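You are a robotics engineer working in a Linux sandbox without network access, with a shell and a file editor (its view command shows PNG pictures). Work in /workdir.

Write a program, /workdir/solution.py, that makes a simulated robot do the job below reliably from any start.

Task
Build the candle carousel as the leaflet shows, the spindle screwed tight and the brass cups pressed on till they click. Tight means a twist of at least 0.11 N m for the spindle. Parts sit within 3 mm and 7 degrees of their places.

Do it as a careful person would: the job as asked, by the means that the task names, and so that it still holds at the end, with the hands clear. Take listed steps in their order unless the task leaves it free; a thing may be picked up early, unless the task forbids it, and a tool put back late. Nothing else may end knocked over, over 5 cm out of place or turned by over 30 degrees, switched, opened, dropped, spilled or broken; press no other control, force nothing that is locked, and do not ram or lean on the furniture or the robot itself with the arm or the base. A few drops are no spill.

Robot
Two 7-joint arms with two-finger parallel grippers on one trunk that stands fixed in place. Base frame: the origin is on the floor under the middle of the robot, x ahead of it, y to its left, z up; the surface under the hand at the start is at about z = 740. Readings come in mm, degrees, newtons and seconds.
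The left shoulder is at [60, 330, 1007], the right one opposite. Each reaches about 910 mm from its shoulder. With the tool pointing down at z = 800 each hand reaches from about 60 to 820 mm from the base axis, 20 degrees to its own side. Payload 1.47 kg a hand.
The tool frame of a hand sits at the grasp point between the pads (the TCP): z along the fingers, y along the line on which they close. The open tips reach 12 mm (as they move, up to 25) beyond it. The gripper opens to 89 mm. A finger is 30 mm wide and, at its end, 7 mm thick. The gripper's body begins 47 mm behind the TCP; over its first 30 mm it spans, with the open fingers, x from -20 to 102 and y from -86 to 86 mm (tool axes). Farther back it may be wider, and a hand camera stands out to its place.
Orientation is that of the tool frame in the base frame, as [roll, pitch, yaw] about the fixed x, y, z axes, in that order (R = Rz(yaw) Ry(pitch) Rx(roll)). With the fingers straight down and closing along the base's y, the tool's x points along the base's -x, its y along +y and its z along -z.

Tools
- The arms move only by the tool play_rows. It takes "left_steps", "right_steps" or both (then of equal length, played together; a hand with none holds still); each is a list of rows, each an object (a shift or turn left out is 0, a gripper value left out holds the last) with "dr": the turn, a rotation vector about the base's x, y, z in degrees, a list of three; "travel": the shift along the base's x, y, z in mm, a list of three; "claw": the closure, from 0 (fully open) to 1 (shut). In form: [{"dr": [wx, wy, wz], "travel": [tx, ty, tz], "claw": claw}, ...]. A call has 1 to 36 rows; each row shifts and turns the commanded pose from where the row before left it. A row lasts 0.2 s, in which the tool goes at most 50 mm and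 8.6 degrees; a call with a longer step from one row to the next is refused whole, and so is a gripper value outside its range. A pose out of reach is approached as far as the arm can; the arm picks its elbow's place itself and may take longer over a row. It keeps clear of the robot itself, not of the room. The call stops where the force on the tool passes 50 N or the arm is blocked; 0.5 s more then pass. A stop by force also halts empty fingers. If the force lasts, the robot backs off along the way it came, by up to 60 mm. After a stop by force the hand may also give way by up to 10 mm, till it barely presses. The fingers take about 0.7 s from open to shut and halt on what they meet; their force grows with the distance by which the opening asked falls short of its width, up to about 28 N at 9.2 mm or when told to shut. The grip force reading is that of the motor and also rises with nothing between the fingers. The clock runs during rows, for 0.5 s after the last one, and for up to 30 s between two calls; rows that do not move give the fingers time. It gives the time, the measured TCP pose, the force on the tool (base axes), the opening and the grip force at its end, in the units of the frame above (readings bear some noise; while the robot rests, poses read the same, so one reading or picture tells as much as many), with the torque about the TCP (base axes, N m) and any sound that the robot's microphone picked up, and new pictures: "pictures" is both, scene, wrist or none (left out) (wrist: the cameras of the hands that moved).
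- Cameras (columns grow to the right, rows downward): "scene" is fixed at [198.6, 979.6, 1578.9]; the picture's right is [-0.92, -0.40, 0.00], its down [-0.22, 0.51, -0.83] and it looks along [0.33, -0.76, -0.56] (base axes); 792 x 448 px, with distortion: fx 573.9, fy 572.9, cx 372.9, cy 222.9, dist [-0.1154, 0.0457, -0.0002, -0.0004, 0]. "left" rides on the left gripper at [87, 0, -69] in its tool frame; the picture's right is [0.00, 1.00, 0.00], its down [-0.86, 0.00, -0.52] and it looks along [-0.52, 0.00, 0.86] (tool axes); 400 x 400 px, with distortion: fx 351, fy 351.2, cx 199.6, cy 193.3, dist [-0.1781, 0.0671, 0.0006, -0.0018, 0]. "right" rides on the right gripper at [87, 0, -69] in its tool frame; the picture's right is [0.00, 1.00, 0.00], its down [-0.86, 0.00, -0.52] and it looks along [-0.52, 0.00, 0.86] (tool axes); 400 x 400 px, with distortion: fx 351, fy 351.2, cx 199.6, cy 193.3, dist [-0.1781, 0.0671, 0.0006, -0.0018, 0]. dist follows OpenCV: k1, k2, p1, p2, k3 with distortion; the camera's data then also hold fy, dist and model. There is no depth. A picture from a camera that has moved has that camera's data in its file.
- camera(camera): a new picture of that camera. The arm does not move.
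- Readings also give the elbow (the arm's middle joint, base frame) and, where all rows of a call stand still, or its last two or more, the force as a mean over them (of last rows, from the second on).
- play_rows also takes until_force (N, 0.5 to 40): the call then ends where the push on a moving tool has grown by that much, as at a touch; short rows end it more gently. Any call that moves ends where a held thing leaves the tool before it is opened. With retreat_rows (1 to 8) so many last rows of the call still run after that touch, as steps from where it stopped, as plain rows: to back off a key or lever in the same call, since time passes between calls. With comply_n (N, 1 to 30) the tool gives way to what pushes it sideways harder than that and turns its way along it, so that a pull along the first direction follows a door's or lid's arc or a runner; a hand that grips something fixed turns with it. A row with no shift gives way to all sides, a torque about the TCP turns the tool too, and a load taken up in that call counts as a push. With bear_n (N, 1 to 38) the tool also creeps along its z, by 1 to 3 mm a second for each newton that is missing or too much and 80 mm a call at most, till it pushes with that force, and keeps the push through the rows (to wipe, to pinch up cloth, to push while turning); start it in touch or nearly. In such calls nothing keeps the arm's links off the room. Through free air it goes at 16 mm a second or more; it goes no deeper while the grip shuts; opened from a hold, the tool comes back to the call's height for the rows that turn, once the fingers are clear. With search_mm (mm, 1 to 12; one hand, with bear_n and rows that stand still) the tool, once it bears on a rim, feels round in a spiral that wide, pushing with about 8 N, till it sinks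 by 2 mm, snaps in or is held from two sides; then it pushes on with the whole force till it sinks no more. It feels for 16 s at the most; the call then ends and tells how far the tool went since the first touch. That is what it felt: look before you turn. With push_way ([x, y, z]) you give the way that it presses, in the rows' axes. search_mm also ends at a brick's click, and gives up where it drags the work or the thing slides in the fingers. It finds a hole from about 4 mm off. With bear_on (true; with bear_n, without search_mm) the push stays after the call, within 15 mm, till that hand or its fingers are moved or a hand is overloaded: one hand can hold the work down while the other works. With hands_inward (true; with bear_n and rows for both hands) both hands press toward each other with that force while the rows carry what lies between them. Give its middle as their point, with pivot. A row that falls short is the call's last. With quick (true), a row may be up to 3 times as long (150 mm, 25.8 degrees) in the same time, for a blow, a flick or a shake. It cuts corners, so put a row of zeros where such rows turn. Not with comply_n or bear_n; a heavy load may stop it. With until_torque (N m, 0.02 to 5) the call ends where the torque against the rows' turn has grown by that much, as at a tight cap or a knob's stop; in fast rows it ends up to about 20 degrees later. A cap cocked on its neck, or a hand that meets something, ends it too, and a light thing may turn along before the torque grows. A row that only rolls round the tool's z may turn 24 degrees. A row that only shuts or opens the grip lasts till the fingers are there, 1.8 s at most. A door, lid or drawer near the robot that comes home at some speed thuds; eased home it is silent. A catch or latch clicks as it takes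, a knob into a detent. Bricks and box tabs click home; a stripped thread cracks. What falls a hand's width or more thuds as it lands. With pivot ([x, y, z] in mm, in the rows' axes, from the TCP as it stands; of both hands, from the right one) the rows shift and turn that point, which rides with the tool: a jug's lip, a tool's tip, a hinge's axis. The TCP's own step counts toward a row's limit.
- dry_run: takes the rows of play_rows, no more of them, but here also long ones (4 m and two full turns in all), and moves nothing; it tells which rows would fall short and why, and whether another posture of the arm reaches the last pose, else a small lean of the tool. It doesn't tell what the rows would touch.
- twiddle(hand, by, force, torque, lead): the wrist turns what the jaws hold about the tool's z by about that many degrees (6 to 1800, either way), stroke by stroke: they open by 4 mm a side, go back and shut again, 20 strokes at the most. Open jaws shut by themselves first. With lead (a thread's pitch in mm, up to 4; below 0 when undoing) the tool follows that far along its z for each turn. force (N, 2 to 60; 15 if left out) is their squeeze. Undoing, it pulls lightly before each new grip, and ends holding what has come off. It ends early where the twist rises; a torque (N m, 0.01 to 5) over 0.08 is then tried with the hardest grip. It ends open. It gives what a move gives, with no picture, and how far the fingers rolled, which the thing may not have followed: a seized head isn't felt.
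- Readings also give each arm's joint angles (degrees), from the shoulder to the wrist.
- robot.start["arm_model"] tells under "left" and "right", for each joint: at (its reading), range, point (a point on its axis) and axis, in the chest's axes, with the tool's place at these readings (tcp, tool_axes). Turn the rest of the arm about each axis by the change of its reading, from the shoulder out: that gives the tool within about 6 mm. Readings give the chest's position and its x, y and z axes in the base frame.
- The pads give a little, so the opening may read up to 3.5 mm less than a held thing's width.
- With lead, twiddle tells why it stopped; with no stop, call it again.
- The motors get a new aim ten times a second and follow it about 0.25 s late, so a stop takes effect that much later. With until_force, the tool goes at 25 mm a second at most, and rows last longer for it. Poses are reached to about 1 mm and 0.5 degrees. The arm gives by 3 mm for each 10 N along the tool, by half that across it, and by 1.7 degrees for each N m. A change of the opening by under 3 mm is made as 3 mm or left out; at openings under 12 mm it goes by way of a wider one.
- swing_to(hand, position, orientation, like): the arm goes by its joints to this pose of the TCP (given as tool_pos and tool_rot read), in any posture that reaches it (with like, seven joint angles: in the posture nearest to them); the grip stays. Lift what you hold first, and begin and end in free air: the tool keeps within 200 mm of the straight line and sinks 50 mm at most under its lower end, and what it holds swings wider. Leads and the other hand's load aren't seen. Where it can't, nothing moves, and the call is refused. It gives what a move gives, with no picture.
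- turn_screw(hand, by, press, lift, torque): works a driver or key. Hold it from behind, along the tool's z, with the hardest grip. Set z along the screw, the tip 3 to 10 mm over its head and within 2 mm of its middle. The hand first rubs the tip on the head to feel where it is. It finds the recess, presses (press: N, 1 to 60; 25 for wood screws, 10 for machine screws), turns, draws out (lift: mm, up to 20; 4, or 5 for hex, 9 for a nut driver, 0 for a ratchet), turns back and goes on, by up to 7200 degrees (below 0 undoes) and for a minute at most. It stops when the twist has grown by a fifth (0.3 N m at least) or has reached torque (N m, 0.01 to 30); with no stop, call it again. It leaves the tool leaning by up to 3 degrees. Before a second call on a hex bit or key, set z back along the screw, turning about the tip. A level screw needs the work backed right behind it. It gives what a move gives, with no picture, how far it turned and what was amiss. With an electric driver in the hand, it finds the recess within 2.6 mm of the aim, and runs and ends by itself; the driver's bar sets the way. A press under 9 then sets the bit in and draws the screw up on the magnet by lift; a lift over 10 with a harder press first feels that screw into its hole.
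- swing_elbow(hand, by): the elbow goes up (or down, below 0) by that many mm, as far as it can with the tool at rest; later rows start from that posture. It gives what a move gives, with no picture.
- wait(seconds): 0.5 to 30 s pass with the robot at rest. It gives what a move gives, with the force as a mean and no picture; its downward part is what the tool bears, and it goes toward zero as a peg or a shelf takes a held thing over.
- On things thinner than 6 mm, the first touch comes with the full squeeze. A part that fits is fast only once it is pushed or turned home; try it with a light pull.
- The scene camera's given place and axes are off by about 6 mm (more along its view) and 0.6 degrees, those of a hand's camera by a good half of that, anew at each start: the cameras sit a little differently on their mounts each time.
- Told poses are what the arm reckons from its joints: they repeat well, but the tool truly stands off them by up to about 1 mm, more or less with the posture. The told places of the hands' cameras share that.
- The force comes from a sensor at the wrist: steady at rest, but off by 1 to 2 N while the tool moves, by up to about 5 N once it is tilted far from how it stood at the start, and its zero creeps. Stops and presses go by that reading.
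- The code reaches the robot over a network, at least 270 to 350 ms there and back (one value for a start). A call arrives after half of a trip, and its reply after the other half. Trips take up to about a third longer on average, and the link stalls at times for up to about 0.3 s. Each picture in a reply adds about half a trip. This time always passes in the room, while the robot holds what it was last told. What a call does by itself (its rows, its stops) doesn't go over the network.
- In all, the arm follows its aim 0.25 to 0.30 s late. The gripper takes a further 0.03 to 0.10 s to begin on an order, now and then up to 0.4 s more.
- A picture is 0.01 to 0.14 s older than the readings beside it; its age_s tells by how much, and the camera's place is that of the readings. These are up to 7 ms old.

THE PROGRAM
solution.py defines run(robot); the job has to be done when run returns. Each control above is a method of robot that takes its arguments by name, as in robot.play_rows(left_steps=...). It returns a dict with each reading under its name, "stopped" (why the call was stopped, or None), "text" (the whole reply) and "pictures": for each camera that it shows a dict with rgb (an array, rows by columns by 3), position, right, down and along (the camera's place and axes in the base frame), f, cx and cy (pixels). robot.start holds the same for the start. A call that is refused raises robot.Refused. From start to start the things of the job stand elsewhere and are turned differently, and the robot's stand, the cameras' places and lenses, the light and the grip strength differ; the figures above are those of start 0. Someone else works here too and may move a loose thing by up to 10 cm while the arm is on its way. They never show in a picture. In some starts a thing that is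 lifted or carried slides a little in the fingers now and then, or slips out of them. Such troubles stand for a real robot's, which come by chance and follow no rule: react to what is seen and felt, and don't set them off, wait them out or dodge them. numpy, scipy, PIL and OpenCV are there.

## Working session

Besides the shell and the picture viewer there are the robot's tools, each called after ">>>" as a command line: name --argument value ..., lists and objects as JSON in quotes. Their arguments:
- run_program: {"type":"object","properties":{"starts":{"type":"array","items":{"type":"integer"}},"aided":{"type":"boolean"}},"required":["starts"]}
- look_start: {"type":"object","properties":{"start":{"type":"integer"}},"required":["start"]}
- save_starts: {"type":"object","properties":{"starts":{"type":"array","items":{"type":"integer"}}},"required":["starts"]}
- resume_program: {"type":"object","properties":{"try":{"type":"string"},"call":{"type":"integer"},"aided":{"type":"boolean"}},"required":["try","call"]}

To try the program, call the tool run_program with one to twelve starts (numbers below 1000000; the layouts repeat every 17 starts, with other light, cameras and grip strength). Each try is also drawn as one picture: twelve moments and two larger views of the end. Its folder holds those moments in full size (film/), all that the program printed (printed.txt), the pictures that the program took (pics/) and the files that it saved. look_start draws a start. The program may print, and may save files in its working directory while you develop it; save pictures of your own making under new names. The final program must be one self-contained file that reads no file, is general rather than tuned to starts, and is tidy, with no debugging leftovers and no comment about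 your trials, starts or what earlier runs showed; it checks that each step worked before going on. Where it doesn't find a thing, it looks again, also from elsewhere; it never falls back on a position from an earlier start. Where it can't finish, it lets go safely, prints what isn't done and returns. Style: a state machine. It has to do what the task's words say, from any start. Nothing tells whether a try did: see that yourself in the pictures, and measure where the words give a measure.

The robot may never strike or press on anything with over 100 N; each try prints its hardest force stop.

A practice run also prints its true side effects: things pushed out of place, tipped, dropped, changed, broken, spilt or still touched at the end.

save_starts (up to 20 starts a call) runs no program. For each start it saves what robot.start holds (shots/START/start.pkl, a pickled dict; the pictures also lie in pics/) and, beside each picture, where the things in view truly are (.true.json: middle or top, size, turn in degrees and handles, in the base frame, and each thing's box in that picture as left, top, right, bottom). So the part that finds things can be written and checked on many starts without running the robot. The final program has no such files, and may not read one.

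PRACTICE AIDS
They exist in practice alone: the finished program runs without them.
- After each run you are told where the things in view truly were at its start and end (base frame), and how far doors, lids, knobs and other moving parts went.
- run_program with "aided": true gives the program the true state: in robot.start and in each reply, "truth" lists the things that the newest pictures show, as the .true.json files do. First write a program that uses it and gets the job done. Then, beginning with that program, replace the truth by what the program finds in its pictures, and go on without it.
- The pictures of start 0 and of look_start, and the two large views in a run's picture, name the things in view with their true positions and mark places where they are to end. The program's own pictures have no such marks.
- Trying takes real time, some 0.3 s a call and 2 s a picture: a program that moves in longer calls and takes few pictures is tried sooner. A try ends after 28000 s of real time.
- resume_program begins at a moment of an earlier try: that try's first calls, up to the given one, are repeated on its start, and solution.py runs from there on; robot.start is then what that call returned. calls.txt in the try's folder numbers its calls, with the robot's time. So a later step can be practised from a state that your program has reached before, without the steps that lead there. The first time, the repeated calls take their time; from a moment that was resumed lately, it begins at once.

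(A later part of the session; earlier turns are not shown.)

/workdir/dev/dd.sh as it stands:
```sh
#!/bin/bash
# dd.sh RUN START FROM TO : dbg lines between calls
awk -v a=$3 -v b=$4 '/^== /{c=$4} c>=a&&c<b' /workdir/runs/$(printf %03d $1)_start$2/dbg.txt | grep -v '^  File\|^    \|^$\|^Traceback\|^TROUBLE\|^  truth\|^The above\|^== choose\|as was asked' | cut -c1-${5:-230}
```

>>> run_program --starts '[100,101,102,103,104,105,106,107,108,109,110,111]'

```text
start 100: the program ran to its end; ended at 1864 s after 919 calls; force stops 0; side effects: none; picture: runs/025_start100/film.png
truly, at the start (base frame, mm): carousel base middle [604.0, 60.0, 756.0], turned -94.0 degrees; beeswax candle middle [610.0, 295.0, 777.0], turned -90.0 degrees; beeswax candle middle [610.0, 245.0, 777.0], turned -90.0 degrees; beeswax candle middle [610.0, 195.0, 777.0], turned -90.0 degrees; rotor hub middle [421.0, -77.0, 772.0], turned 84.0 degrees; rotor vane middle [690.0, -140.0, 749.0], turned -100.0 degrees; rotor vane middle [564.0, -166.0, 750.0], turned 64.0 degrees; rotor vane middle [847.0, -223.0, 750.0], turned -25.0 degrees; rotor vane middle [786.0, -409.0, 750.0], turned -131.0 degrees; rotor vane middle [463.0, -189.0, 750.0], turned 155.0 degrees; rotor vane middle [684.0, -270.0, 750.0], turned 55.0 degrees; candle cup middle [554.0, 391.0, 752.0], turned -55.0 degrees; candle cup middle [540.0, 290.0, 752.0], turned 129.0 degrees; candle cup middle [449.0, 328.0, 752.0], turned 110.0 degrees; spindle middle [697.0, 324.0, 754.0], turned -119.0 degrees; wick pin middle [691.0, 441.0, 823.0], turned -90.0 degrees
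truly, at the end (base frame, mm): carousel base middle [397.0, 119.0, 756.0], turned 40.0 degrees; beeswax candle middle [362.0, 162.0, 804.0], turned 82.0 degrees; beeswax candle middle [378.0, 68.0, 804.0], turned -42.0 degrees; beeswax candle middle [451.0, 129.0, 804.0], turned -157.0 degrees; rotor hub middle [396.0, 120.0, 962.0], turned 113.0 degrees; rotor vane middle [464.0, 113.0, 980.0], turned -7.0 degrees; rotor vane middle [354.0, 66.0, 979.0], turned -127.0 degrees; rotor vane middle [327.0, 129.0, 976.0], turned 173.0 degrees; rotor vane middle [423.0, 57.0, 981.0], turned -67.0 degrees; rotor vane middle [369.0, 184.0, 974.0], turned 113.0 degrees; rotor vane middle [437.0, 176.0, 977.0], turned 53.0 degrees; candle cup middle [361.0, 161.0, 774.0], turned 94.0 degrees; candle cup middle [378.0, 68.0, 774.0], turned 136.0 degrees; candle cup middle [451.0, 129.0, 774.0], turned 87.0 degrees; spindle middle [397.0, 119.0, 857.0], turned 5.0 degrees; spacer middle [500.0, 505.0, 750.0], turned -90.0 degrees
The carousel is built.

start 101: the program ran to its end; ended at 1846 s after 893 calls; force stops 0; side effects: none; picture: runs/025_start101/film.png
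truly, at the start (base frame, mm): carousel base middle [655.0, 37.0, 756.0], turned -87.0 degrees; beeswax candle middle [660.0, 295.0, 777.0], turned -90.0 degrees; beeswax candle middle [660.0, 245.0, 777.0], turned -90.0 degrees; beeswax candle middle [660.0, 195.0, 777.0], turned -90.0 degrees; rotor hub middle [566.0, -208.0, 772.0], turned -173.0 degrees; rotor vane middle [748.0, -70.0, 767.0], turned -180.0 degrees; rotor vane middle [775.0, 217.0, 750.0], turned -46.0 degrees; rotor vane middle [737.0, -183.0, 764.0], turned 1.0 degrees; rotor vane middle [843.0, -305.0, 750.0], turned -111.0 degrees; rotor vane middle [748.0, -270.0, 767.0], turned -180.0 degrees; rotor vane middle [748.0, -320.0, 767.0], turned -180.0 degrees; candle cup middle [798.0, 33.0, 752.0], turned -87.0 degrees; candle cup middle [522.0, 120.0, 752.0], turned 74.0 degrees; candle cup middle [399.0, 135.0, 752.0], turned -59.0 degrees; spindle middle [615.0, 256.0, 754.0], turned 75.0 degrees
truly, at the end (base frame, mm): carousel base middle [406.0, -24.0, 756.0], turned -178.0 degrees; beeswax candle middle [358.0, 1.0, 804.0], turned -145.0 degrees; beeswax candle middle [453.0, 6.0, 804.0], turned 64.0 degrees; beeswax candle middle [409.0, -78.0, 804.0], turned -53.0 degrees; rotor hub middle [406.0, -23.0, 962.0], turned -159.0 degrees; rotor vane middle [471.0, 1.0, 978.0], turned 21.0 degrees; rotor vane middle [417.0, 45.0, 978.0], turned 81.0 degrees; rotor vane middle [395.0, -92.0, 978.0], turned -99.0 degrees; rotor vane middle [459.0, -67.0, 978.0], turned -40.0 degrees; rotor vane middle [353.0, 20.0, 978.0], turned 141.0 degrees; rotor vane middle [342.0, -48.0, 978.0], turned -159.0 degrees; candle cup middle [409.0, -79.0, 774.0], turned -17.0 degrees; candle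 cup middle [357.0, 2.0, 774.0], turned 168.0 degrees; candle cup middle [453.0, 6.0, 774.0], turned -67.0 degrees; spindle middle [406.0, -24.0, 857.0], turned 117.0 degrees
pick: the cup has slipped out of the fingers
The carousel is built.

start 102: the program ran to its end; ended at 1793 s after 882 calls; force stops 0; side effects: none; picture: runs/025_start102/film.png
truly, at the start (base frame, mm): carousel base middle [587.0, 17.0, 756.0], turned -89.0 degrees; beeswax candle middle [610.0, 295.0, 777.0], turned -90.0 degrees; beeswax candle middle [610.0, 245.0, 777.0], turned -90.0 degrees; beeswax candle middle [610.0, 195.0, 777.0], turned -90.0 degrees; rotor hub middle [476.0, -268.0, 772.0], turned -162.0 degrees; rotor vane middle [412.0, 49.0, 750.0], turned 97.0 degrees; rotor vane middle [418.0, -67.0, 750.0], turned 106.0 degrees; rotor vane middle [591.0, -139.0, 750.0], turned -179.0 degrees; rotor vane middle [576.0, -381.0, 750.0], turned 108.0 degrees; rotor vane middle [783.0, -261.0, 763.0], turned -164.0 degrees; rotor vane middle [698.0, -320.0, 767.0], turned -180.0 degrees; candle cup middle [498.0, -165.0, 752.0], turned -30.0 degrees; candle cup middle [659.0, 269.0, 752.0], turned -128.0 degrees; candle cup middle [728.0, 274.0, 752.0], turned 19.0 degrees; spindle middle [704.0, 254.0, 754.0], turned 98.0 degrees; wick pin middle [691.0, 441.0, 823.0], turned -90.0 degrees
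truly, at the end (base frame, mm): carousel base middle [372.0, 212.0, 756.0], turned -101.0 degrees; beeswax candle middle [353.0, 264.0, 804.0], turned 102.0 degrees; beeswax candle middle [336.0, 170.0, 804.0], turned -22.0 degrees; beeswax candle middle [426.0, 202.0, 804.0], turned 39.0 degrees; rotor hub middle [371.0, 212.0, 962.0], turned -107.0 degrees; rotor vane middle [351.0, 146.0, 978.0], turned -107.0 degrees; rotor vane middle [439.0, 228.0, 978.0], turned 13.0 degrees; rotor vane middle [324.0, 262.0, 978.0], turned 133.0 degrees; rotor vane middle [304.0, 196.0, 978.0], turned -167.0 degrees; rotor vane middle [391.0, 278.0, 978.0], turned 73.0 degrees; rotor vane middle [419.0, 161.0, 978.0], turned -47.0 degrees; candle cup middle [353.0, 264.0, 774.0], turned -36.0 degrees; candle cup middle [426.0, 201.0, 774.0], turned -140.0 degrees; candle cup middle [336.0, 170.0, 774.0], turned 139.0 degrees; spindle middle [372.0, 212.0, 857.0], turned -83.0 degrees; spacer middle [500.0, 505.0, 750.0], turned -90.0 degrees
The carousel is built.

start 103: the program ran to its end; ended at 1859 s after 918 calls; force stops 0; side effects: none; picture: runs/025_start103/film.png
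truly, at the start (base frame, mm): carousel base middle [597.0, 7.0, 756.0], turned -89.0 degrees; beeswax candle middle [610.0, 295.0, 777.0], turned -90.0 degrees; beeswax candle middle [610.0, 245.0, 777.0], turned -90.0 degrees; beeswax candle middle [610.0, 195.0, 777.0], turned -90.0 degrees; rotor hub middle [391.0, 59.0, 772.0], turned 180.0 degrees; rotor vane middle [410.0, -44.0, 750.0], turned 109.0 degrees; rotor vane middle [887.0, -256.0, 750.0], turned -89.0 degrees; rotor vane middle [695.0, -367.0, 750.0], turned 142.0 degrees; rotor vane middle [524.0, -387.0, 750.0], turned -111.0 degrees; rotor vane middle [679.0, -194.0, 749.0], turned -121.0 degrees; rotor vane middle [475.0, -169.0, 750.0], turned -151.0 degrees; candle cup middle [727.0, 34.0, 752.0], turned 139.0 degrees; candle cup middle [488.0, 154.0, 752.0], turned 100.0 degrees; candle cup middle [554.0, 226.0, 752.0], turned -140.0 degrees; spindle middle [722.0, 177.0, 754.0], turned -50.0 degrees; wick pin middle [691.0, 441.0, 823.0], turned -90.0 degrees
truly, at the end (base frame, mm): carousel base middle [375.0, 216.0, 756.0], turned -122.0 degrees; beeswax candle middle [326.0, 190.0, 804.0], turned 40.0 degrees; beeswax candle middle [377.0, 271.0, 804.0], turned 121.0 degrees; beeswax candle middle [422.0, 187.0, 804.0], turned 55.0 degrees; rotor hub middle [374.0, 216.0, 962.0], turned -157.0 degrees; rotor vane middle [309.0, 190.0, 975.0], turned -157.0 degrees; rotor vane middle [318.0, 258.0, 974.0], turned 143.0 degrees; rotor vane middle [364.0, 148.0, 978.0], turned -97.0 degrees; rotor vane middle [436.0, 243.0, 981.0], turned 23.0 degrees; rotor vane middle [428.0, 175.0, 981.0], turned -37.0 degrees; rotor vane middle [382.0, 285.0, 978.0], turned 83.0 degrees;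 candle cup middle [377.0, 271.0, 774.0], turned -8.0 degrees; candle cup middle [422.0, 187.0, 774.0], turned 21.0 degrees; candle cup middle [326.0, 190.0, 774.0], turned -119.0 degrees; spindle middle [375.0, 216.0, 857.0], turned 16.0 degrees; spacer middle [500.0, 505.0, 750.0], turned -90.0 degrees
The carousel is built.

start 104: the program ran to its end; ended at 1793 s after 922 calls; force stops 0; side effects: none; picture: runs/025_start104/film.png
truly, at the start (base frame, mm): carousel base middle [623.0, -38.0, 756.0], turned -91.0 degrees; beeswax candle middle [660.0, 195.0, 777.0], turned -90.0 degrees; beeswax candle middle [660.0, 145.0, 777.0], turned -90.0 degrees; beeswax candle middle [660.0, 95.0, 777.0], turned -90.0 degrees; rotor hub middle [607.0, -302.0, 772.0], turned 164.0 degrees; rotor vane middle [748.0, -170.0, 767.0], turned -180.0 degrees; rotor vane middle [508.0, -138.0, 750.0], turned 61.0 degrees; rotor vane middle [731.0, -293.0, 750.0], turned 84.0 degrees; rotor vane middle [885.0, -340.0, 750.0], turned 3.0 degrees; rotor vane middle [597.0, -443.0, 750.0], turned 178.0 degrees; rotor vane middle [738.0, -426.0, 750.0], turned 59.0 degrees; candle cup middle [727.0, 130.0, 752.0], turned 141.0 degrees; candle cup middle [485.0, 199.0, 752.0], turned 13.0 degrees; candle cup middle [485.0, 81.0, 752.0], turned 34.0 degrees; spindle middle [769.0, -92.0, 754.0], turned -106.0 degrees; wick pin middle [741.0, 341.0, 823.0], turned -90.0 degrees
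truly, at the end (base frame, mm): carousel base middle [365.0, 154.0, 756.0], turned 69.0 degrees; beeswax candle middle [409.0, 188.0, 804.0], turned 76.0 degrees; beeswax candle middle [374.0, 99.0, 804.0], turned 47.0 degrees; beeswax candle middle [314.0, 173.0, 804.0], turned 150.0 degrees; rotor hub middle [365.0, 154.0, 962.0], turned -136.0 degrees; rotor vane middle [298.0, 173.0, 977.0], turned 164.0 degrees; rotor vane middle [381.0, 87.0, 978.0], turned -76.0 degrees; rotor vane middle [431.0, 136.0, 979.0], turned -15.0 degrees; rotor vane middle [315.0, 106.0, 977.0], turned -136.0 degrees; candle cup middle [314.0, 174.0, 774.0], turned 98.0 degrees; candle cup middle [408.0, 188.0, 774.0], turned 7.0 degrees; candle cup middle [374.0, 99.0, 774.0], turned 43.0 degrees; spindle middle [365.0, 154.0, 857.0], turned 26.0 degrees; spacer middle [550.0, 405.0, 750.0], turned -90.0 degrees; thumb nut middle [630.0, 405.0, 748.0], turned 90.0 degrees; thumb nut middle [630.0, 475.0, 748.0], turned 90.0 degrees
The carousel is built.

start 105: the program ran to its end; ended at 1903 s after 917 calls; force stops 0; side effects: none; picture: runs/025_start105/film.png
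truly, at the start (base frame, mm): carousel base middle [596.0, 54.0, 756.0], turned -84.0 degrees; beeswax candle middle [610.0, 295.0, 777.0], turned -90.0 degrees; beeswax candle middle [610.0, 245.0, 777.0], turned -90.0 degrees; beeswax candle middle [610.0, 195.0, 777.0], turned -90.0 degrees; rotor hub middle [507.0, -150.0, 772.0], turned 42.0 degrees; rotor vane middle [767.0, -52.0, 750.0], turned -92.0 degrees; rotor vane middle [696.0, 247.0, 750.0], turned 63.0 degrees; rotor vane middle [632.0, -139.0, 750.0], turned -147.0 degrees; rotor vane middle [680.0, -271.0, 750.0], turned 52.0 degrees; rotor vane middle [591.0, -302.0, 750.0], turned -45.0 degrees; rotor vane middle [858.0, -365.0, 750.0], turned 16.0 degrees; candle cup middle [731.0, 361.0, 752.0], turned 55.0 degrees; candle cup middle [503.0, 221.0, 752.0], turned -152.0 degrees; candle cup middle [575.0, 409.0, 752.0], turned -101.0 degrees; spindle middle [359.0, 178.0, 754.0], turned 21.0 degrees; wick pin middle [691.0, 441.0, 823.0], turned -90.0 degrees
truly, at the end (base frame, mm): carousel base middle [397.0, 38.0, 756.0], turned 9.0 degrees; beeswax candle middle [389.0, 93.0, 804.0], turned 157.0 degrees; beeswax candle middle [448.0, 18.0, 804.0], turned 24.0 degrees; beeswax candle middle [355.0, 4.0, 804.0], turned -56.0 degrees; rotor hub middle [397.0, 38.0, 962.0], turned 75.0 degrees; rotor vane middle [447.0, -10.0, 978.0], turned -45.0 degrees; rotor vane middle [415.0, 105.0, 978.0], turned 75.0 degrees; rotor vane middle [331.0, 20.0, 978.0], turned -165.0 degrees; rotor vane middle [464.0, 57.0, 978.0], turned 15.0 degrees; rotor vane middle [380.0, -28.0, 978.0], turned -105.0 degrees; rotor vane middle [348.0, 87.0, 978.0], turned 135.0 degrees; candle cup middle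 [449.0, 19.0, 774.0], turned 152.0 degrees; candle cup middle [355.0, 3.0, 774.0], turned 162.0 degrees; candle cup middle [388.0, 92.0, 774.0], turned 150.0 degrees; spindle middle [397.0, 38.0, 857.0], turned -155.0 degrees; spacer middle [500.0, 505.0, 750.0], turned -90.0 degrees
The carousel is built.

start 106: the program ran to its end; ended at 2146 s after 1010 calls; force stops 0; side effects: none; picture: runs/025_start106/film.png
truly, at the start (base frame, mm): carousel base middle [474.0, 55.0, 756.0], turned -179.0 degrees; beeswax candle middle [610.0, 295.0, 777.0], turned -90.0 degrees; beeswax candle middle [610.0, 245.0, 777.0], turned -90.0 degrees; beeswax candle middle [610.0, 195.0, 777.0], turned -90.0 degrees; rotor hub middle [398.0, -203.0, 772.0], turned -104.0 degrees; rotor vane middle [497.0, -108.0, 750.0], turned -145.0 degrees; rotor vane middle [702.0, -42.0, 750.0], turned 18.0 degrees; rotor vane middle [548.0, -209.0, 750.0], turned -5.0 degrees; rotor vane middle [586.0, -356.0, 750.0], turned 112.0 degrees; rotor vane middle [679.0, -288.0, 750.0], turned 54.0 degrees; rotor vane middle [816.0, -217.0, 750.0], turned -106.0 degrees; candle cup middle [539.0, 415.0, 752.0], turned -125.0 degrees; candle cup middle [647.0, 92.0, 752.0], turned 108.0 degrees; candle cup middle [787.0, 353.0, 752.0], turned -54.0 degrees; spindle middle [711.0, 226.0, 754.0], turned 58.0 degrees; wick pin middle [691.0, 441.0, 823.0], turned -90.0 degrees
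truly, at the end (base frame, mm): carousel base middle [405.0, 122.0, 756.0], turned 162.0 degrees; beeswax candle middle [458.0, 134.0, 804.0], turned 174.0 degrees; beeswax candle middle [368.0, 163.0, 804.0], turned -128.0 degrees; beeswax candle middle [388.0, 69.0, 804.0], turned -79.0 degrees; rotor hub middle [405.0, 122.0, 962.0], turned -67.0 degrees; rotor vane middle [473.0, 114.0, 978.0], turned -7.0 degrees; rotor vane middle [377.0, 186.0, 978.0], turned 113.0 degrees; rotor vane middle [363.0, 67.0, 978.0], turned -127.0 degrees; rotor vane middle [446.0, 178.0, 978.0], turned 53.0 degrees; rotor vane middle [432.0, 59.0, 978.0], turned -67.0 degrees; rotor vane middle [336.0, 131.0, 978.0], turned 173.0 degrees; candle cup middle [458.0, 133.0, 774.0], turned 138.0 degrees; candle cup middle [388.0, 70.0, 774.0], turned 165.0 degrees; candle cup middle [368.0, 163.0, 774.0], turned 129.0 degrees; spacer middle [500.0, 505.0, 750.0], turned -90.0 degrees; spacer middle [500.0, 575.0, 750.0], turned -90.0 degrees
The carousel is built.

start 107: the program ran to its end; ended at 1789 s after 897 calls; force stops 0; side effects: none; picture: runs/025_start107/film.png
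truly, at the start (base frame, mm): carousel base middle [399.0, -34.0, 756.0], turned 15.0 degrees; beeswax candle middle [610.0, 295.0, 777.0], turned -90.0 degrees; beeswax candle middle [610.0, 245.0, 777.0], turned -90.0 degrees; beeswax candle middle [610.0, 195.0, 777.0], turned -90.0 degrees; rotor hub middle [439.0, -241.0, 772.0], turned 65.0 degrees; rotor vane middle [725.0, -37.0, 750.0], turned -17.0 degrees; rotor vane middle [810.0, -304.0, 750.0], turned -63.0 degrees; rotor vane middle [568.0, -4.0, 750.0], turned -161.0 degrees; rotor vane middle [698.0, -220.0, 767.0], turned -180.0 degrees; rotor vane middle [698.0, -270.0, 767.0], turned -180.0 degrees; rotor vane middle [608.0, -374.0, 750.0], turned -99.0 degrees; candle cup middle [657.0, 184.0, 752.0], turned 9.0 degrees; candle cup middle [313.0, 275.0, 752.0], turned 132.0 degrees; candle cup middle [733.0, 135.0, 752.0], turned 133.0 degrees; spindle middle [610.0, 379.0, 754.0], turned 124.0 degrees; wick pin middle [691.0, 441.0, 823.0], turned -90.0 degrees
truly, at the end (base frame, mm): carousel base middle [391.0, 113.0, 756.0], turned -72.0 degrees; beeswax candle middle [350.0, 150.0, 804.0], turned -150.0 degrees; beeswax candle middle [444.0, 131.0, 804.0], turned 52.0 degrees; beeswax candle middle [380.0, 59.0, 804.0], turned -6.0 degrees; rotor hub middle [391.0, 114.0, 962.0], turned -14.0 degrees; rotor vane middle [440.0, 164.0, 975.0], turned 45.0 degrees; rotor vane middle [372.0, 181.0, 975.0], turned 107.0 degrees; rotor vane middle [409.0, 48.0, 981.0], turned -75.0 degrees; rotor vane middle [324.0, 132.0, 977.0], turned 166.0 degrees; rotor vane middle [343.0, 66.0, 980.0], turned -134.0 degrees; rotor vane middle [458.0, 97.0, 978.0], turned -15.0 degrees; candle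 cup middle [443.0, 130.0, 774.0], turned -109.0 degrees; candle cup middle [380.0, 59.0, 774.0], turned 101.0 degrees; candle cup middle [350.0, 150.0, 774.0], turned -15.0 degrees; spindle middle [391.0, 113.0, 857.0], turned 29.0 degrees; spacer middle [500.0, 505.0, 750.0], turned -90.0 degrees
The carousel is built.

start 108: the program ran to its end; ended at 1951 s after 982 calls; force stops 0; side effects: none; picture: runs/025_start108/film.png
truly, at the start (base frame, mm): carousel base middle [502.0, -72.0, 756.0], turned 75.0 degrees; beeswax candle middle [610.0, 195.0, 777.0], turned -90.0 degrees; beeswax candle middle [610.0, 145.0, 777.0], turned -90.0 degrees; beeswax candle middle [610.0, 95.0, 777.0], turned -90.0 degrees; rotor hub middle [557.0, -278.0, 772.0], turned -169.0 degrees; rotor vane middle [698.0, -170.0, 767.0], turned -180.0 degrees; rotor vane middle [686.0, -99.0, 750.0], turned 141.0 degrees; rotor vane middle [710.0, -292.0, 759.0], turned -46.0 degrees; rotor vane middle [443.0, -286.0, 750.0], turned 102.0 degrees; rotor vane middle [921.0, -285.0, 750.0], turned 58.0 degrees; rotor vane middle [740.0, -515.0, 750.0], turned -90.0 degrees; candle cup middle [693.0, 199.0, 752.0], turned 30.0 degrees; candle cup middle [624.0, 287.0, 752.0], turned 173.0 degrees; candle cup middle [694.0, 56.0, 752.0], turned -33.0 degrees; spindle middle [484.0, 201.0, 754.0], turned 45.0 degrees; wick pin middle [691.0, 341.0, 823.0], turned -90.0 degrees
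truly, at the end (base frame, mm): carousel base middle [431.0, -13.0, 756.0], turned -137.0 degrees; beeswax candle middle [469.0, -53.0, 804.0], turned 114.0 degrees; beeswax candle middle [448.0, 40.0, 804.0], turned 112.0 degrees; beeswax candle middle [377.0, -25.0, 804.0], turned -111.0 degrees; rotor hub middle [431.0, -12.0, 962.0], turned -142.0 degrees; rotor vane middle [377.0, -54.0, 978.0], turned -142.0 degrees; rotor vane middle [421.0, 56.0, 977.0], turned 98.0 degrees; rotor vane middle [485.0, 31.0, 977.0], turned 38.0 degrees; rotor vane middle [495.0, -37.0, 978.0], turned -22.0 degrees; rotor vane middle [367.0, 14.0, 978.0], turned 158.0 degrees; rotor vane middle [440.0, -80.0, 979.0], turned -83.0 degrees; candle cup middle [468.0, -53.0, 774.0], turned -129.0 degrees; candle cup middle [377.0, -25.0, 774.0], turned -135.0 degrees; candle cup middle [447.0, 40.0, 774.0], turned -90.0 degrees; spindle middle [431.0, -13.0, 857.0], turned -124.0 degrees; spacer middle [500.0, 405.0, 750.0], turned -90.0 degrees
pick: the right hand shut to 0 mm on a width of 6 mm
bring: the vane has slipped out of the fingers
The carousel is built.

start 109: the program ran to its end; ended at 1827 s after 927 calls; force stops 0; side effects: none; picture: runs/025_start109/film.png
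truly, at the start (base frame, mm): carousel base middle [657.0, -4.0, 756.0], turned -90.0 degrees; beeswax candle middle [660.0, 245.0, 777.0], turned -90.0 degrees; beeswax candle middle [660.0, 195.0, 777.0], turned -90.0 degrees; beeswax candle middle [660.0, 145.0, 777.0], turned -90.0 degrees; rotor hub middle [459.0, -191.0, 772.0], turned -6.0 degrees; rotor vane middle [810.0, -74.0, 750.0], turned -91.0 degrees; rotor vane middle [748.0, -170.0, 767.0], turned -180.0 degrees; rotor vane middle [830.0, -344.0, 750.0], turned -99.0 degrees; rotor vane middle [690.0, -453.0, 750.0], turned 133.0 degrees; rotor vane middle [730.0, -347.0, 750.0], turned 72.0 degrees; rotor vane middle [648.0, -249.0, 750.0], turned 51.0 degrees; candle cup middle [495.0, 70.0, 752.0], turned 72.0 degrees; candle cup middle [403.0, 259.0, 752.0], turned -82.0 degrees; candle cup middle [761.0, 123.0, 752.0], turned 57.0 degrees; spindle middle [699.0, 213.0, 754.0], turned -94.0 degrees; wick pin middle [741.0, 391.0, 823.0], turned -90.0 degrees
truly, at the end (base frame, mm): carousel base middle [385.0, -30.0, 756.0], turned 87.0 degrees; rotor hub middle [385.0, -30.0, 962.0], turned 10.0 degrees; rotor vane middle [340.0, 23.0, 978.0], turned 130.0 degrees; rotor vane middle [408.0, 35.0, 978.0], turned 70.0 degrees; rotor vane middle [453.0, -18.0, 978.0], turned 10.0 degrees; rotor vane middle [361.0, -95.0, 978.0], turned -110.0 degrees; rotor vane middle [317.0, -42.0, 978.0], turned -170.0 degrees; rotor vane middle [429.0, -83.0, 978.0], turned -50.0 degrees; candle cup middle [330.0, -26.0, 774.0], turned 112.0 degrees; spindle middle [385.0, -30.0, 857.0], turned -98.0 degrees; spacer middle [550.0, 455.0, 750.0], turned -90.0 degrees; spacer middle [550.0, 525.0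, 750.0], turned -90.0 degrees; thumb nut middle [630.0, 455.0, 748.0], turned 90.0 degrees
pick: the right hand shut to 0 mm on a width of 19.8 mm
The carousel is built.

start 110: the program ran to its end; ended at 2114 s after 1045 calls; force stops 0; side effects: none; picture: runs/025_start110/film.png
truly, at the start (base frame, mm): carousel base middle [576.0, -54.0, 756.0], turned -92.0 degrees; beeswax candle middle [610.0, 195.0, 777.0], turned -90.0 degrees; beeswax candle middle [610.0, 145.0, 777.0], turned -90.0 degrees; beeswax candle middle [610.0, 95.0, 777.0], turned -90.0 degrees; rotor hub middle [355.0, -282.0, 772.0], turned 139.0 degrees; rotor vane middle [698.0, -170.0, 767.0], turned -180.0 degrees; rotor vane middle [408.0, -108.0, 750.0], turned -156.0 degrees; rotor vane middle [542.0, -425.0, 750.0], turned -44.0 degrees; rotor vane middle [807.0, -403.0, 750.0], turned -67.0 degrees; rotor vane middle [698.0, -370.0, 767.0], turned -180.0 degrees; rotor vane middle [633.0, -478.0, 750.0], turned -103.0 degrees; candle cup middle [736.0, -39.0, 752.0], turned 178.0 degrees; candle cup middle [532.0, 269.0, 752.0], turned -124.0 degrees; candle cup middle [337.0, 89.0, 752.0], turned 75.0 degrees; spindle middle [717.0, 183.0, 754.0], turned -49.0 degrees; wick pin middle [691.0, 341.0, 823.0], turned -90.0 degrees
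truly, at the end (base frame, mm): carousel base middle [447.0, 132.0, 756.0], turned 139.0 degrees; beeswax candle middle [411.0, 90.0, 804.0], turned 27.0 degrees; beeswax candle middle [501.0, 122.0, 804.0], turned 167.0 degrees; beeswax candle middle [429.0, 184.0, 804.0], turned -122.0 degrees; rotor hub middle [447.0, 133.0, 962.0], turned 46.0 degrees; rotor vane middle [429.0, 200.0, 976.0], turned 106.0 degrees; rotor vane middle [399.0, 84.0, 980.0], turned -134.0 degrees; rotor vane middle [496.0, 182.0, 976.0], turned 46.0 degrees; rotor vane middle [380.0, 150.0, 978.0], turned 166.0 degrees; rotor vane middle [514.0, 116.0, 977.0], turned -14.0 degrees; rotor vane middle [466.0, 67.0, 979.0], turned -74.0 degrees; candle cup middle [501.0, 122.0, 774.0], turned -27.0 degrees; candle cup middle [429.0, 184.0, 774.0], turned -137.0 degrees; candle cup middle [411.0, 90.0, 774.0], turned 24.0 degrees; spindle middle [447.0, 132.0, 857.0], turned -48.0 degrees; spacer middle [500.0, 405.0, 750.0], turned -90.0 degrees
put_down: the vane has slipped out of the fingers
hand_over: the vane has slipped out of the fingers
hand_over: the vane has slipped out of the fingers
bring: the vane has slipped out of the fingers
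The carousel is built.

start 111: the program ran to its end; ended at 1901 s after 937 calls; force stops 0; side effects: none; picture: runs/025_start111/film.png
truly, at the start (base frame, mm): carousel base middle [617.0, -44.0, 756.0], turned -78.0 degrees; beeswax candle middle [610.0, 245.0, 777.0], turned -90.0 degrees; beeswax candle middle [610.0, 195.0, 777.0], turned -90.0 degrees; beeswax candle middle [610.0, 145.0, 777.0], turned -90.0 degrees; rotor hub middle [410.0, -197.0, 772.0], turned -7.0 degrees; rotor vane middle [701.0, 198.0, 750.0], turned 17.0 degrees; rotor vane middle [782.0, -227.0, 765.0], turned 149.0 degrees; rotor vane middle [620.0, -199.0, 750.0], turned 135.0 degrees; rotor vane middle [604.0, -330.0, 750.0], turned -34.0 degrees; rotor vane middle [851.0, -324.0, 750.0], turned -96.0 degrees; rotor vane middle [573.0, -428.0, 750.0], turned 126.0 degrees; candle cup middle [531.0, -189.0, 752.0], turned -85.0 degrees; candle cup middle [448.0, -18.0, 752.0], turned 168.0 degrees; candle cup middle [479.0, 181.0, 752.0], turned -159.0 degrees; spindle middle [546.0, 344.0, 754.0], turned -162.0 degrees; wick pin middle [691.0, 391.0, 823.0], turned -90.0 degrees
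truly, at the end (base frame, mm): carousel base middle [366.0, 91.0, 756.0], turned 54.0 degrees; beeswax candle middle [322.0, 123.0, 804.0], turned 177.0 degrees; beeswax candle middle [417.0, 113.0, 804.0], turned 87.0 degrees; beeswax candle middle [361.0, 36.0, 804.0], turned -46.0 degrees; rotor hub middle [366.0, 91.0, 962.0], turned 37.0 degrees; rotor vane middle [420.0, 133.0, 978.0], turned 37.0 degrees; rotor vane middle [429.0, 64.0, 978.0], turned -23.0 degrees; rotor vane middle [374.0, 22.0, 978.0], turned -83.0 degrees; rotor vane middle [302.0, 117.0, 978.0], turned 157.0 degrees; rotor vane middle [357.0, 159.0, 978.0], turned 97.0 degrees; rotor vane middle [311.0, 48.0, 977.0], turned -143.0 degrees; candle cup middle [361.0, 36.0, 774.0], turned 52.0 degrees; candle cup middle [322.0, 123.0, 774.0], turned 169.0 degrees; candle cup middle [416.0, 113.0, 774.0], turned 149.0 degrees; spindle middle [366.0, 91.0, 857.0], turned -103.0 degrees; spacer middle [500.0, 455.0, 750.0], turned -90.0 degrees
pick: the base has slipped out of the fingers
The carousel is built.
```

View /workdir/runs/025_start104/film.png

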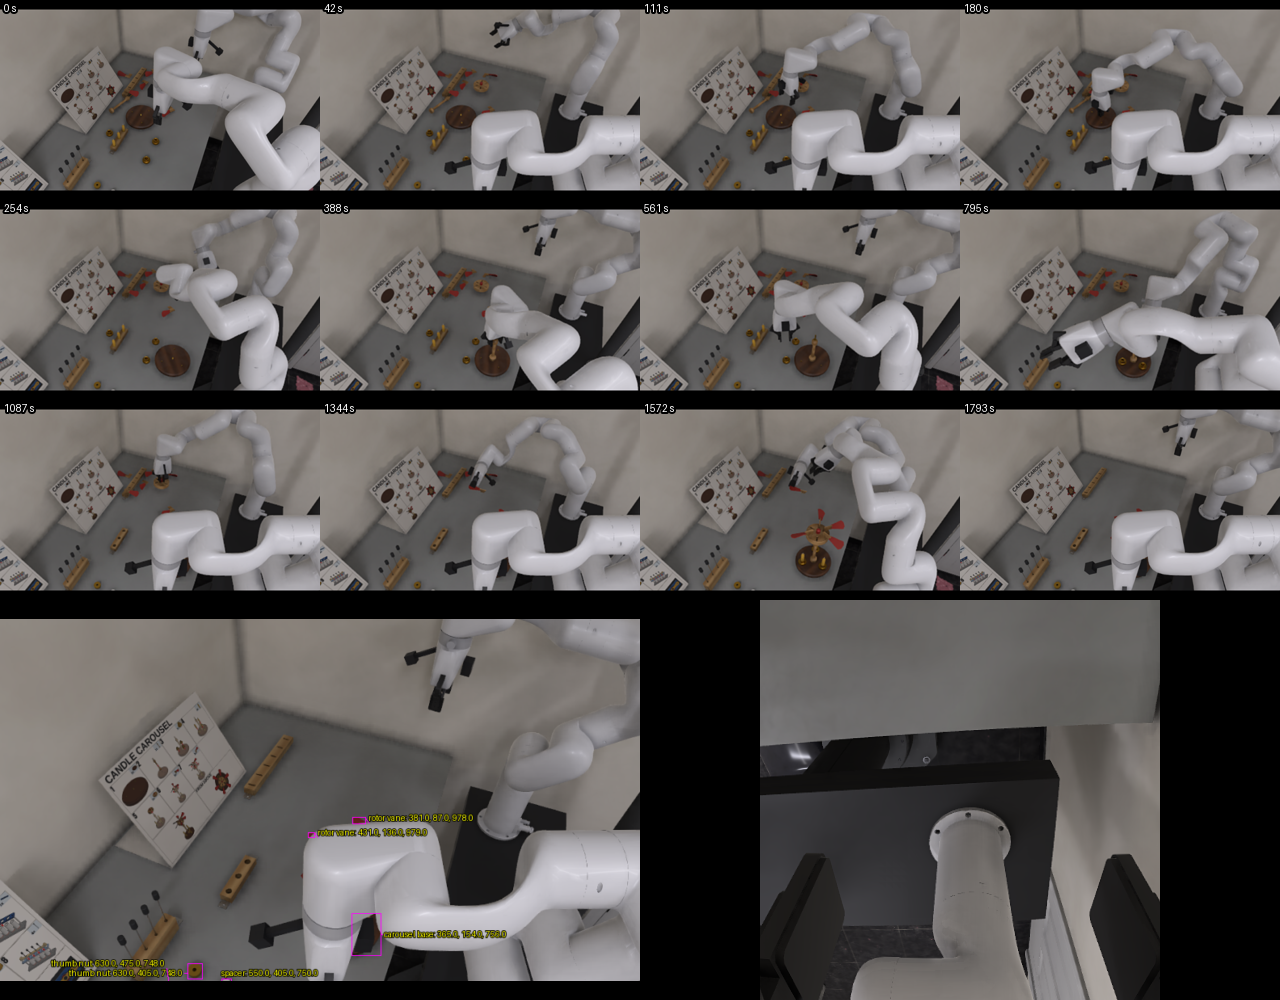

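View /workdir/runs/025_start109/film.png

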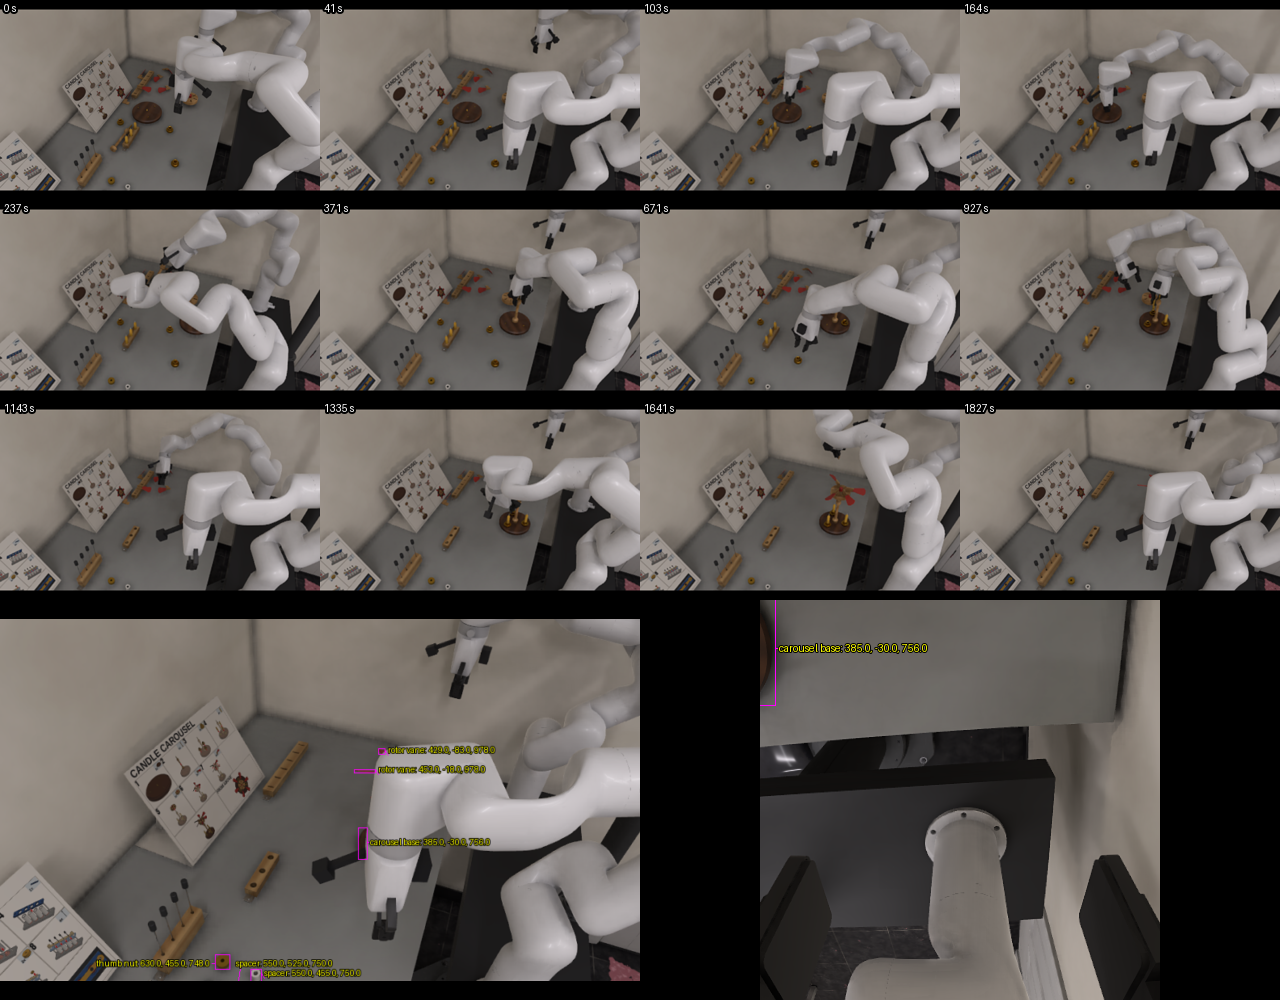

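```bash
cd /workdir/dev; python3 sm.py 25 | cut -c1-220 | head -120; grep -c leant ../runs/025*/dbg.txt; ls ../runs/025_start104 | head -30
```

```text
##### 025_start100 call,t,real,cpu ('918', '1855', '2410', '273')
 cup:L242 P250 (l g5 c9.25) b A264 ... M284 t1.28 <snap> 
 candle:L382 P389 (l g5 c6.73) b A403 ... M429 t0.11 
 vane:L711 P718 (r g210 c62.0) b H727 b A751 .. M770 t-0.89 
 vane:L776 P782 (r g69 c31.9) b H791 b A816 .. M837 t15.4  S-1.63 
##### 025_start101 call,t,real,cpu ('891', '1840', '2412', '308')
 cup:L307 P314 (l g7 c16.6) !!Trouble: the cup has slipped out of the fingers!! R I327 
 candle:L417 P426 (l g5 c8.40) b A438 ... M461 t-0.80 
 hub:L511 P519 (r g1 c3.43) b A532 .. M547 t16.1  S-0.98 
 vane:L659 P665 (r g0 c21.0) b A677 .... M705 t-1.19 
##### 025_start102 call,t,real,cpu ('881', '1786', '2420', '317')
 base:L50 P55 (l g3 c56.7) b I69 
 spindle:L74 P79 (l g1 c28.0) b H87 b A110 ... M137 t5.36 CS143 screw_in151 tighten168 tws 0.00 (0.28 0.19) I182 
 candle:L372 P381 (l g5 c7.46) b A394 ... M417 t-0.61 
 candle:L423 P431 (l g7 c9.28) b A444 ... M469 t0.29 
 vane:L643 P651 (r g28 c26.1) b H661 b A686 .. M705 t14.3  S-2.47 
##### 025_start103 call,t,real,cpu ('915', '1852', '2475', '295')
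 vane:L510 P515 (r g28 c25.2) b H523 b A547 .. M566 t13.8  S-2.33 
 vane:L831 P836 (r g218 c40.5) b H846 rf rf b A870 .. M895 t14.0  S-1.55 I903
##### 025_start104 call,t,real,cpu ('921', '1788', '2313', '287')
 candle:L327 P341 (l g5 c6.89) b A356 ..... M395 t12.5  S-1.00 
 vane:L773 P779 (r g204 c62.9) b H790 b A811 ... M838 t-0.61 
##### 025_start105 call,t,real,cpu ('916', '1895', '2460', '297')
 vane:L506 P515 (r g28 c26.8) b H524 b A545 . b A551 .. M570 t14.9  S-1.87 
 vane:L645 P653 (r g267 c73.5) b H664 b A684 .. M702 t-1.09 
##### 025_start106 call,t,real,cpu ('1009', '2142', '2742', '402')
 candle:L325 P332 (l g18 c88.3) b H344 PD344 
 candle:L350 P356 (l g20 c82.1) 
 candle:L361 P367 (l g18 c85.1) 
 candle:L372 P378 (l g21 c82.7) 
 candle:L398 P403 (l g20 c82.6) 
 candle:L408 P415 (l g21 c83.4) 
 candle:L419 P426 (l g18 c85.2) b H437 PD437 
 vane:L675 P681 (r g210 c64.4) b H689 b A713 .. M732 t-0.46 
 vane:L929 P935 (r g82 c31.6) b H944 b A970 .. M989 t15.5  S-0.95 I997 CS1002
##### 025_start107 call,t,real,cpu ('895', '1784', '2303', '264')
 vane:L575 P582 (r g180 c74.9) b H594 b A618 .. M637 t1.54 
 vane:L645 P651 (r g0 c21.2) b A665 ... M689 t-1.43 
 vane:L695 P704 (r g0 c19.2) b A714 .. M730 t15.1  S-1.32 
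 vane:L800 P808 (r g29 c31.4) b H819 b A849 ... M872 t14.0  S-1.67 I880 CS888
##### 025_start108 call,t,real,cpu ('980', '1948', '2557', '344')
 base:L46 P51 (r g0 c10.0) !!Trouble: the right hand shut to 0 mm on a width of 6 mm!! R I60 
 vane:L639 P644 (r g0 c21.8) b !!Trouble: the vane has slipped out of the fingers!! R I656 
 vane:L728 P734 (r g627 c102.8) b H746 PD746 
 vane:L838 P847 (r g52 c62.2) b H859 b A887 .. M898 t-0.25 
##### 025_start109 call,t,real,cpu ('924', '1822', '2283', '278')
 cup:L174 P179 (l g5 c10.2) b A194 ... M222 t1.55 <snap> 
 candle:L391 P398 (l g5 c7.93) b A410 ..... M441 t0.70 
 vane:L638 P645 (r g891 c127.0) !!Trouble: the right hand shut to 0 mm on a width of 19.8 mm!! R I657 
 vane:L664 P671 (r g14 c52.3) b H682 b A703 .. M720 t-0.83 
 vane:L726 P732 (r g123 c51.9) b H742 b A766 .. M782 t0.00 
##### 025_start110 call,t,real,cpu ('1044', '2106', '2686', '348')
 cup:L191 P197 (l g5 c7.89) b A212 ... M232 t1.51 <snap> 
 vane:L589 P595 (r g0 c21.3) b A608 . b H613 PD613 !!Trouble: the vane has slipped out of the fingers!! R I618 
 vane:L698 P706 (r g0 c19.9) b A717 .... M743 t-1.11 
 vane:L811 P817 (r g64 c30.6) b H826 !!Trouble: the vane has slipped out of the fingers!! R I829 
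 vane:L907 P911 (r g28 c26.3) b H920 !!Trouble: the vane has slipped out of the fingers!! R I923 
 vane:L936 P940 (r g74 c32.5) b H950 b !!Trouble: the vane has slipped out of the fingers!! R I971 
##### 025_start111 call,t,real,cpu ('933', '1892', '2461', '288')
 base:L49 P54 (l g1 c16.0) !!Trouble: the base has slipped out of the fingers!! R I67 
 cup:L209 P213 (r g5 c9.55) b A229 . M241 t4.46  S3.46 <snap> 
 vane:L785 P791 (r g29 c27.8) b H801 rf b A827 .. M848 t14.3  S-2.62 
../runs/025_start100/dbg.txt:0
../runs/025_start101/dbg.txt:0
../runs/025_start102/dbg.txt:0
../runs/025_start103/dbg.txt:0
../runs/025_start104/dbg.txt:0
../runs/025_start105/dbg.txt:0
../runs/025_start106/dbg.txt:0
../runs/025_start107/dbg.txt:0
../runs/025_start108/dbg.txt:0
../runs/025_start109/dbg.txt:0
../runs/025_start110/dbg.txt:0
../runs/025_start111/dbg.txt:0
calls.txt
dbg.txt
film
film.png
log0.pkl
log1.pkl
log2.pkl
log3.pkl
log4.pkl
pics
printed.txt
solution.py
state_0000_orient.pkl
state_0000_survey.pkl
state_0021_calibrate.pkl
state_0049_locate.pkl
state_0054_pick.pkl
state_0061_bring.pkl
state_0068_inspect.pkl
state_0074_locate.pkl
state_0079_pick.pkl
state_0090_bring.pkl
state_0090_hand_over.pkl
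state_0109_bring.pkl
state_0112_aim.pkl
state_0128_mount.pkl
state_0134_check_seat.pkl
state_0141_screw_in.pkl
state_0162_tighten.pkl
state_0180_inspect.pkl
```

```bash
cd /workdir/dev; ls ../runs/025_start104/pics | tail -6; cat > last.py <<'EOF'
import sys,glob,cv2,numpy as np
run=int(sys.argv[1]); starts=sys.argv[2].split(',') if len(sys.argv)>2 and sys.argv[2]!='all' else [d.split('start')[1] for d in sorted(glob.glob('/workdir/runs/%03d_start*'%run))]
n=int(sys.argv[3]) if len(sys.argv)>3 else 2; cols=int(sys.argv[4]) if len(sys.argv)>4 else 4; s=float(sys.argv[5]) if len(sys.argv)>5 else 1
ims=[]
for st in starts:
    ps=sorted(glob.glob('/workdir/runs/%03d_start%s/pics/*.png'%(run,st)),key=lambda p:int(p.split('/')[-1].split('_')[0]))
    for p in ps[-n:]:
        im=cv2.resize(np.ascontiguousarray(cv2.imread(p)[::-1,::-1]),(int(400*s),int(400*s))); cv2.putText(im,'%s %s'%(st,p.split('/')[-1][:-4]),(5,15),0,0.5,(255,255,255)); ims.append(im)
while len(ims)%cols: ims.append(np.zeros_like(ims[0]))
cv2.imwrite('/workdir/view/last.png',np.vstack([np.hstack(ims[i:i+cols]) for i in range(0,len(ims),cols)]))
EOF
python3 last.py 25 104,106,109 4 4 0.9; ./dd.sh 25 106 325 450 200 | head -120
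```

```text
969_right.json
969_right.png
974_left.json
974_left.png
976_left.json
976_left.png
== locate call 325 t 782 real 1043 cpu 123 candle
  refit candle [609.2 245.6 780.2] 0.92 49 0.86 946.7
  refit candle [611.0 292.6 778.7] 0.87 47 0.78 875.9
  refit candle [613.0 201.7 778.5] 0.98 55 0.79 1044.2
  search hub [607.6 153.8 755.0] 27 None
  search hub [626.9 330.7 755.0] 17 None
  search hub [637.7 230.7 755.0] 12 None
  search hub [634.6 286.9 755.0] 9 None
== pick call 332 t 798 real 1059 cpu 126 candle
pick left 18 88.3 [39.9 43.7 -1.58 103.7 -74.4 75.0 146.0] [0.52 0.78 -0.34]
  before 0.95 88 0.77 (1.79 7.51)
  in [-0.18 0.03 0.31] [0.60 1.80 1.00]
  shut 14.0 14 27.9 [0.50 1.70 1.00]
  slide [0.00 0.00 0.00]
== bring call 344 t 830 real 1093 cpu 136 candle
== hand_over call 344 t 830 real 1094 cpu 136 candle
== put_down call 344 t 830 real 1099 cpu 139 candle
  lowered -2.63 [-0.40 2.10 0.70]
== locate call 350 t 844 real 1110 cpu 139 candle
  refit candle [608.9 296.4 778.9] 0.87 13 0.95 315.6
  refit candle [470.5 320.5 766.9] 0.83 72 0.56 1332.1
  search candle [609.9 317.8 755.0] 8 ([609.5 294.7 775.0] 0.66 23 0.93)
  search hub [465.9 315.0 755.0] 58 None
  search hub [483.0 283.2 755.0] 22 None
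  search hub [443.7 350.1 755.0] 21 None
  search hub [594.8 327.5 755.0] 8 None
== pick call 356 t 856 real 1134 cpu 144 candle
pick left 20 82.1 [-22.2 15.6 -1.77 139.4 68.0 56.8 -150.0] [0.26 -0.73 -0.64]
   swing dq 7.72 [0.80 -0.20 -9.80 132.2 32.1 61.3 -89.7] [-6.92 -0.14 -2.08 132.1 32.1 61.4 -89.6]
  before 0.69 89 0.54 (57.7 179.5)
== locate call 361 t 877 real 1161 cpu 154 candle
  refit candle [469.7 319.8 762.7] 0.71 59 0.56 1245.2
  refit candle [609.5 294.7 775.0] 0.00 0 0.00 0.00
  search hub [473.7 325.6 755.0] 60 None
  search hub [429.2 325.0 755.0] 25 None
  search hub [492.2 345.8 755.0] 9 None
== pick call 367 t 888 real 1172 cpu 156 candle
pick left 18 85.1 [42.1 51.0 -19.3 94.2 -27.8 93.6 148.0] [-0.37 0.87 -0.34]
  before 0.63 87 0.56 (57.3 180.0)
== locate call 372 t 907 real 1194 cpu 165 candle
  refit candle [469.2 320.1 762.6] 0.87 78 0.60 1343.5
  refit candle [609.5 294.7 775.0] 0.91 10 0.93 242.1
  search hub [466.1 315.0 755.0] 56 None
  search hub [433.9 339.8 755.0] 27 None
  search hub [486.5 277.6 755.0] 23 None
== pick call 378 t 919 real 1213 cpu 168 candle
pick left 21 82.7 [18.5 36.1 2.15 103.3 -30.6 84.2 -24.0] [-0.38 0.66 -0.64]
  before 0.70 116 0.68 (57.3 179.8)
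== locate call 382 t 936 real 1252 cpu 179 candle
  refit candle [469.8 319.5 763.0] 0.75 67 0.60 1361.5
  search hub [464.4 321.7 755.0] 60 None
  search hub [458.0 277.9 755.0] 23 None
  search hub [425.6 325.9 755.0] 21 None
  search hub [597.6 329.5 755.0] 8 None
== pick call 388 t 945 real 1260 cpu 181 candle
== tug call 388 t 945 real 1274 cpu 189 candle
tug left 9.48 13.9 [35.0 0.00 0.00] [471.2 327.0 811.9] [-0.04 -0.10 -0.99] [0.39 5.92 -2.15 138.1 9.77 38.9 -112.0]
   swing dq 9.82 [9.80 -0.60 -12.7 134.9 7.80 48.5 -110.7] [-0.02 -0.51 -2.89 134.9 7.79 48.5 -110.7]
  in [-0.36 0.05 0.18] [-0.60 -0.40 0.00]
  pinched 14.4 [-0.60 -0.50 0.00]
  tugged [35.4 0.24 3.49] 14.0 [-0.60 -0.60 -0.40]
== locate call 398 t 982 real 1311 cpu 197 candle
  refit candle [609.0 245.4 779.5] 0.94 29 0.78 524.0
  refit candle [504.5 319.4 762.2] 0.79 71 0.53 1346.3
  search candle [640.6 299.6 755.0] 17 ([610.2 294.4 777.8] 0.83 44 0.88)
  search hub [498.5 323.3 755.0] 52 None
  search hub [526.1 348.7 755.0] 25 None
  search hub [465.4 340.4 755.0] 22 None
  search hub [596.9 318.8 755.0] 13 None
  search hub [644.7 314.7 755.0] 10 None
== pick call 403 t 989 real 1322 cpu 200 candle
pick left 20 82.6 [-25.1 30.2 4.15 114.8 43.8 69.9 -146.0] [-0.09 -0.76 -0.65]
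  before 0.66 87 0.48 (57.4 180.0)
== locate call 408 t 1010 real 1349 cpu 211 candle
  refit candle [613.8 245.6 778.4] 0.97 29 0.80 507.5
  refit candle [504.2 320.5 763.0] 0.74 67 0.55 1328.0
  refit candle [610.2 294.4 777.8] 0.79 41 0.84 760.7
  search hub [498.4 322.7 755.0] 50 None
  search hub [537.3 338.8 755.0] 26 None
  search hub [477.8 351.1 755.0] 20 None
  search hub [597.2 319.5 755.0] 12 None
  search hub [642.1 313.8 755.0] 8 None
== pick call 415 t 1021 real 1363 cpu 213 candle
pick left 21 83.4 [-0.08 17.0 -21.0 138.5 80.1 56.2 32.0] [0.36 -0.67 -0.65]
  before 0.81 133 0.67 (57.2 179.9)
== locate call 419 t 1038 real 1387 cpu 223 candle
   swing dq 7.08 [1.50 -5.00 -9.40 138.3 10.7 43.8 104.4] [-5.58 -5.02 -2.37 138.4 11.4 43.9 104.0]
  refit candle [616.9 245.8 775.8] 0.57 29 0.80 890.7
  refit candle [504.0 320.4 762.9] 0.88 79 0.62 1347.4
  refit candle [610.1 295.1 777.2] 0.71 45 0.73 960.1
  search hub [498.4 318.9 755.0] 57 None
  search hub [518.8 281.4 755.0] 26 None
  search hub [455.6 325.4 755.0] 23 None
  search hub [585.5 281.3 755.0] 9 None
  search hub [585.9 213.7 755.0] 8 None
== pick call 426 t 1050 real 1399 cpu 226 candle
pick left 18 85.2 [35.8 53.4 -12.8 87.2 -33.8 96.2 148.0] [-0.33 0.88 -0.34]
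  before 0.74 106 0.54 (2.66 0.50)
  in [1.09 0.03 0.05] [-0.30 2.60 0.90]
  shut 14.0 14 27.8 [-0.20 2.50 1.00]
  slide [0.00 0.00 0.00]
== bring call 437 t 1080 real 1447 cpu 237 candle
== hand_over call 437 t 1080 real 1447 cpu 237 candle
== put_down call 437 t 1080 real 1454 cpu 240 candle
  lowered -1.98 [-0.20 2.50 0.60]
== locate call 443 t 1094 real 1467 cpu 241 candle
  refit candle [469.5 320.4 767.5] 0.79 70 0.52 1300.5
  refit candle [609.2 295.3 779.9] 0.94 15 0.93 303.7
  search hub [471.7 325.8 755.0] 57 None
  search hub [496.2 289.6 755.0] 25 None
  search hub [429.4 340.9 755.0] 23 None
  search hub [594.4 328.0 755.0] 9 None
```

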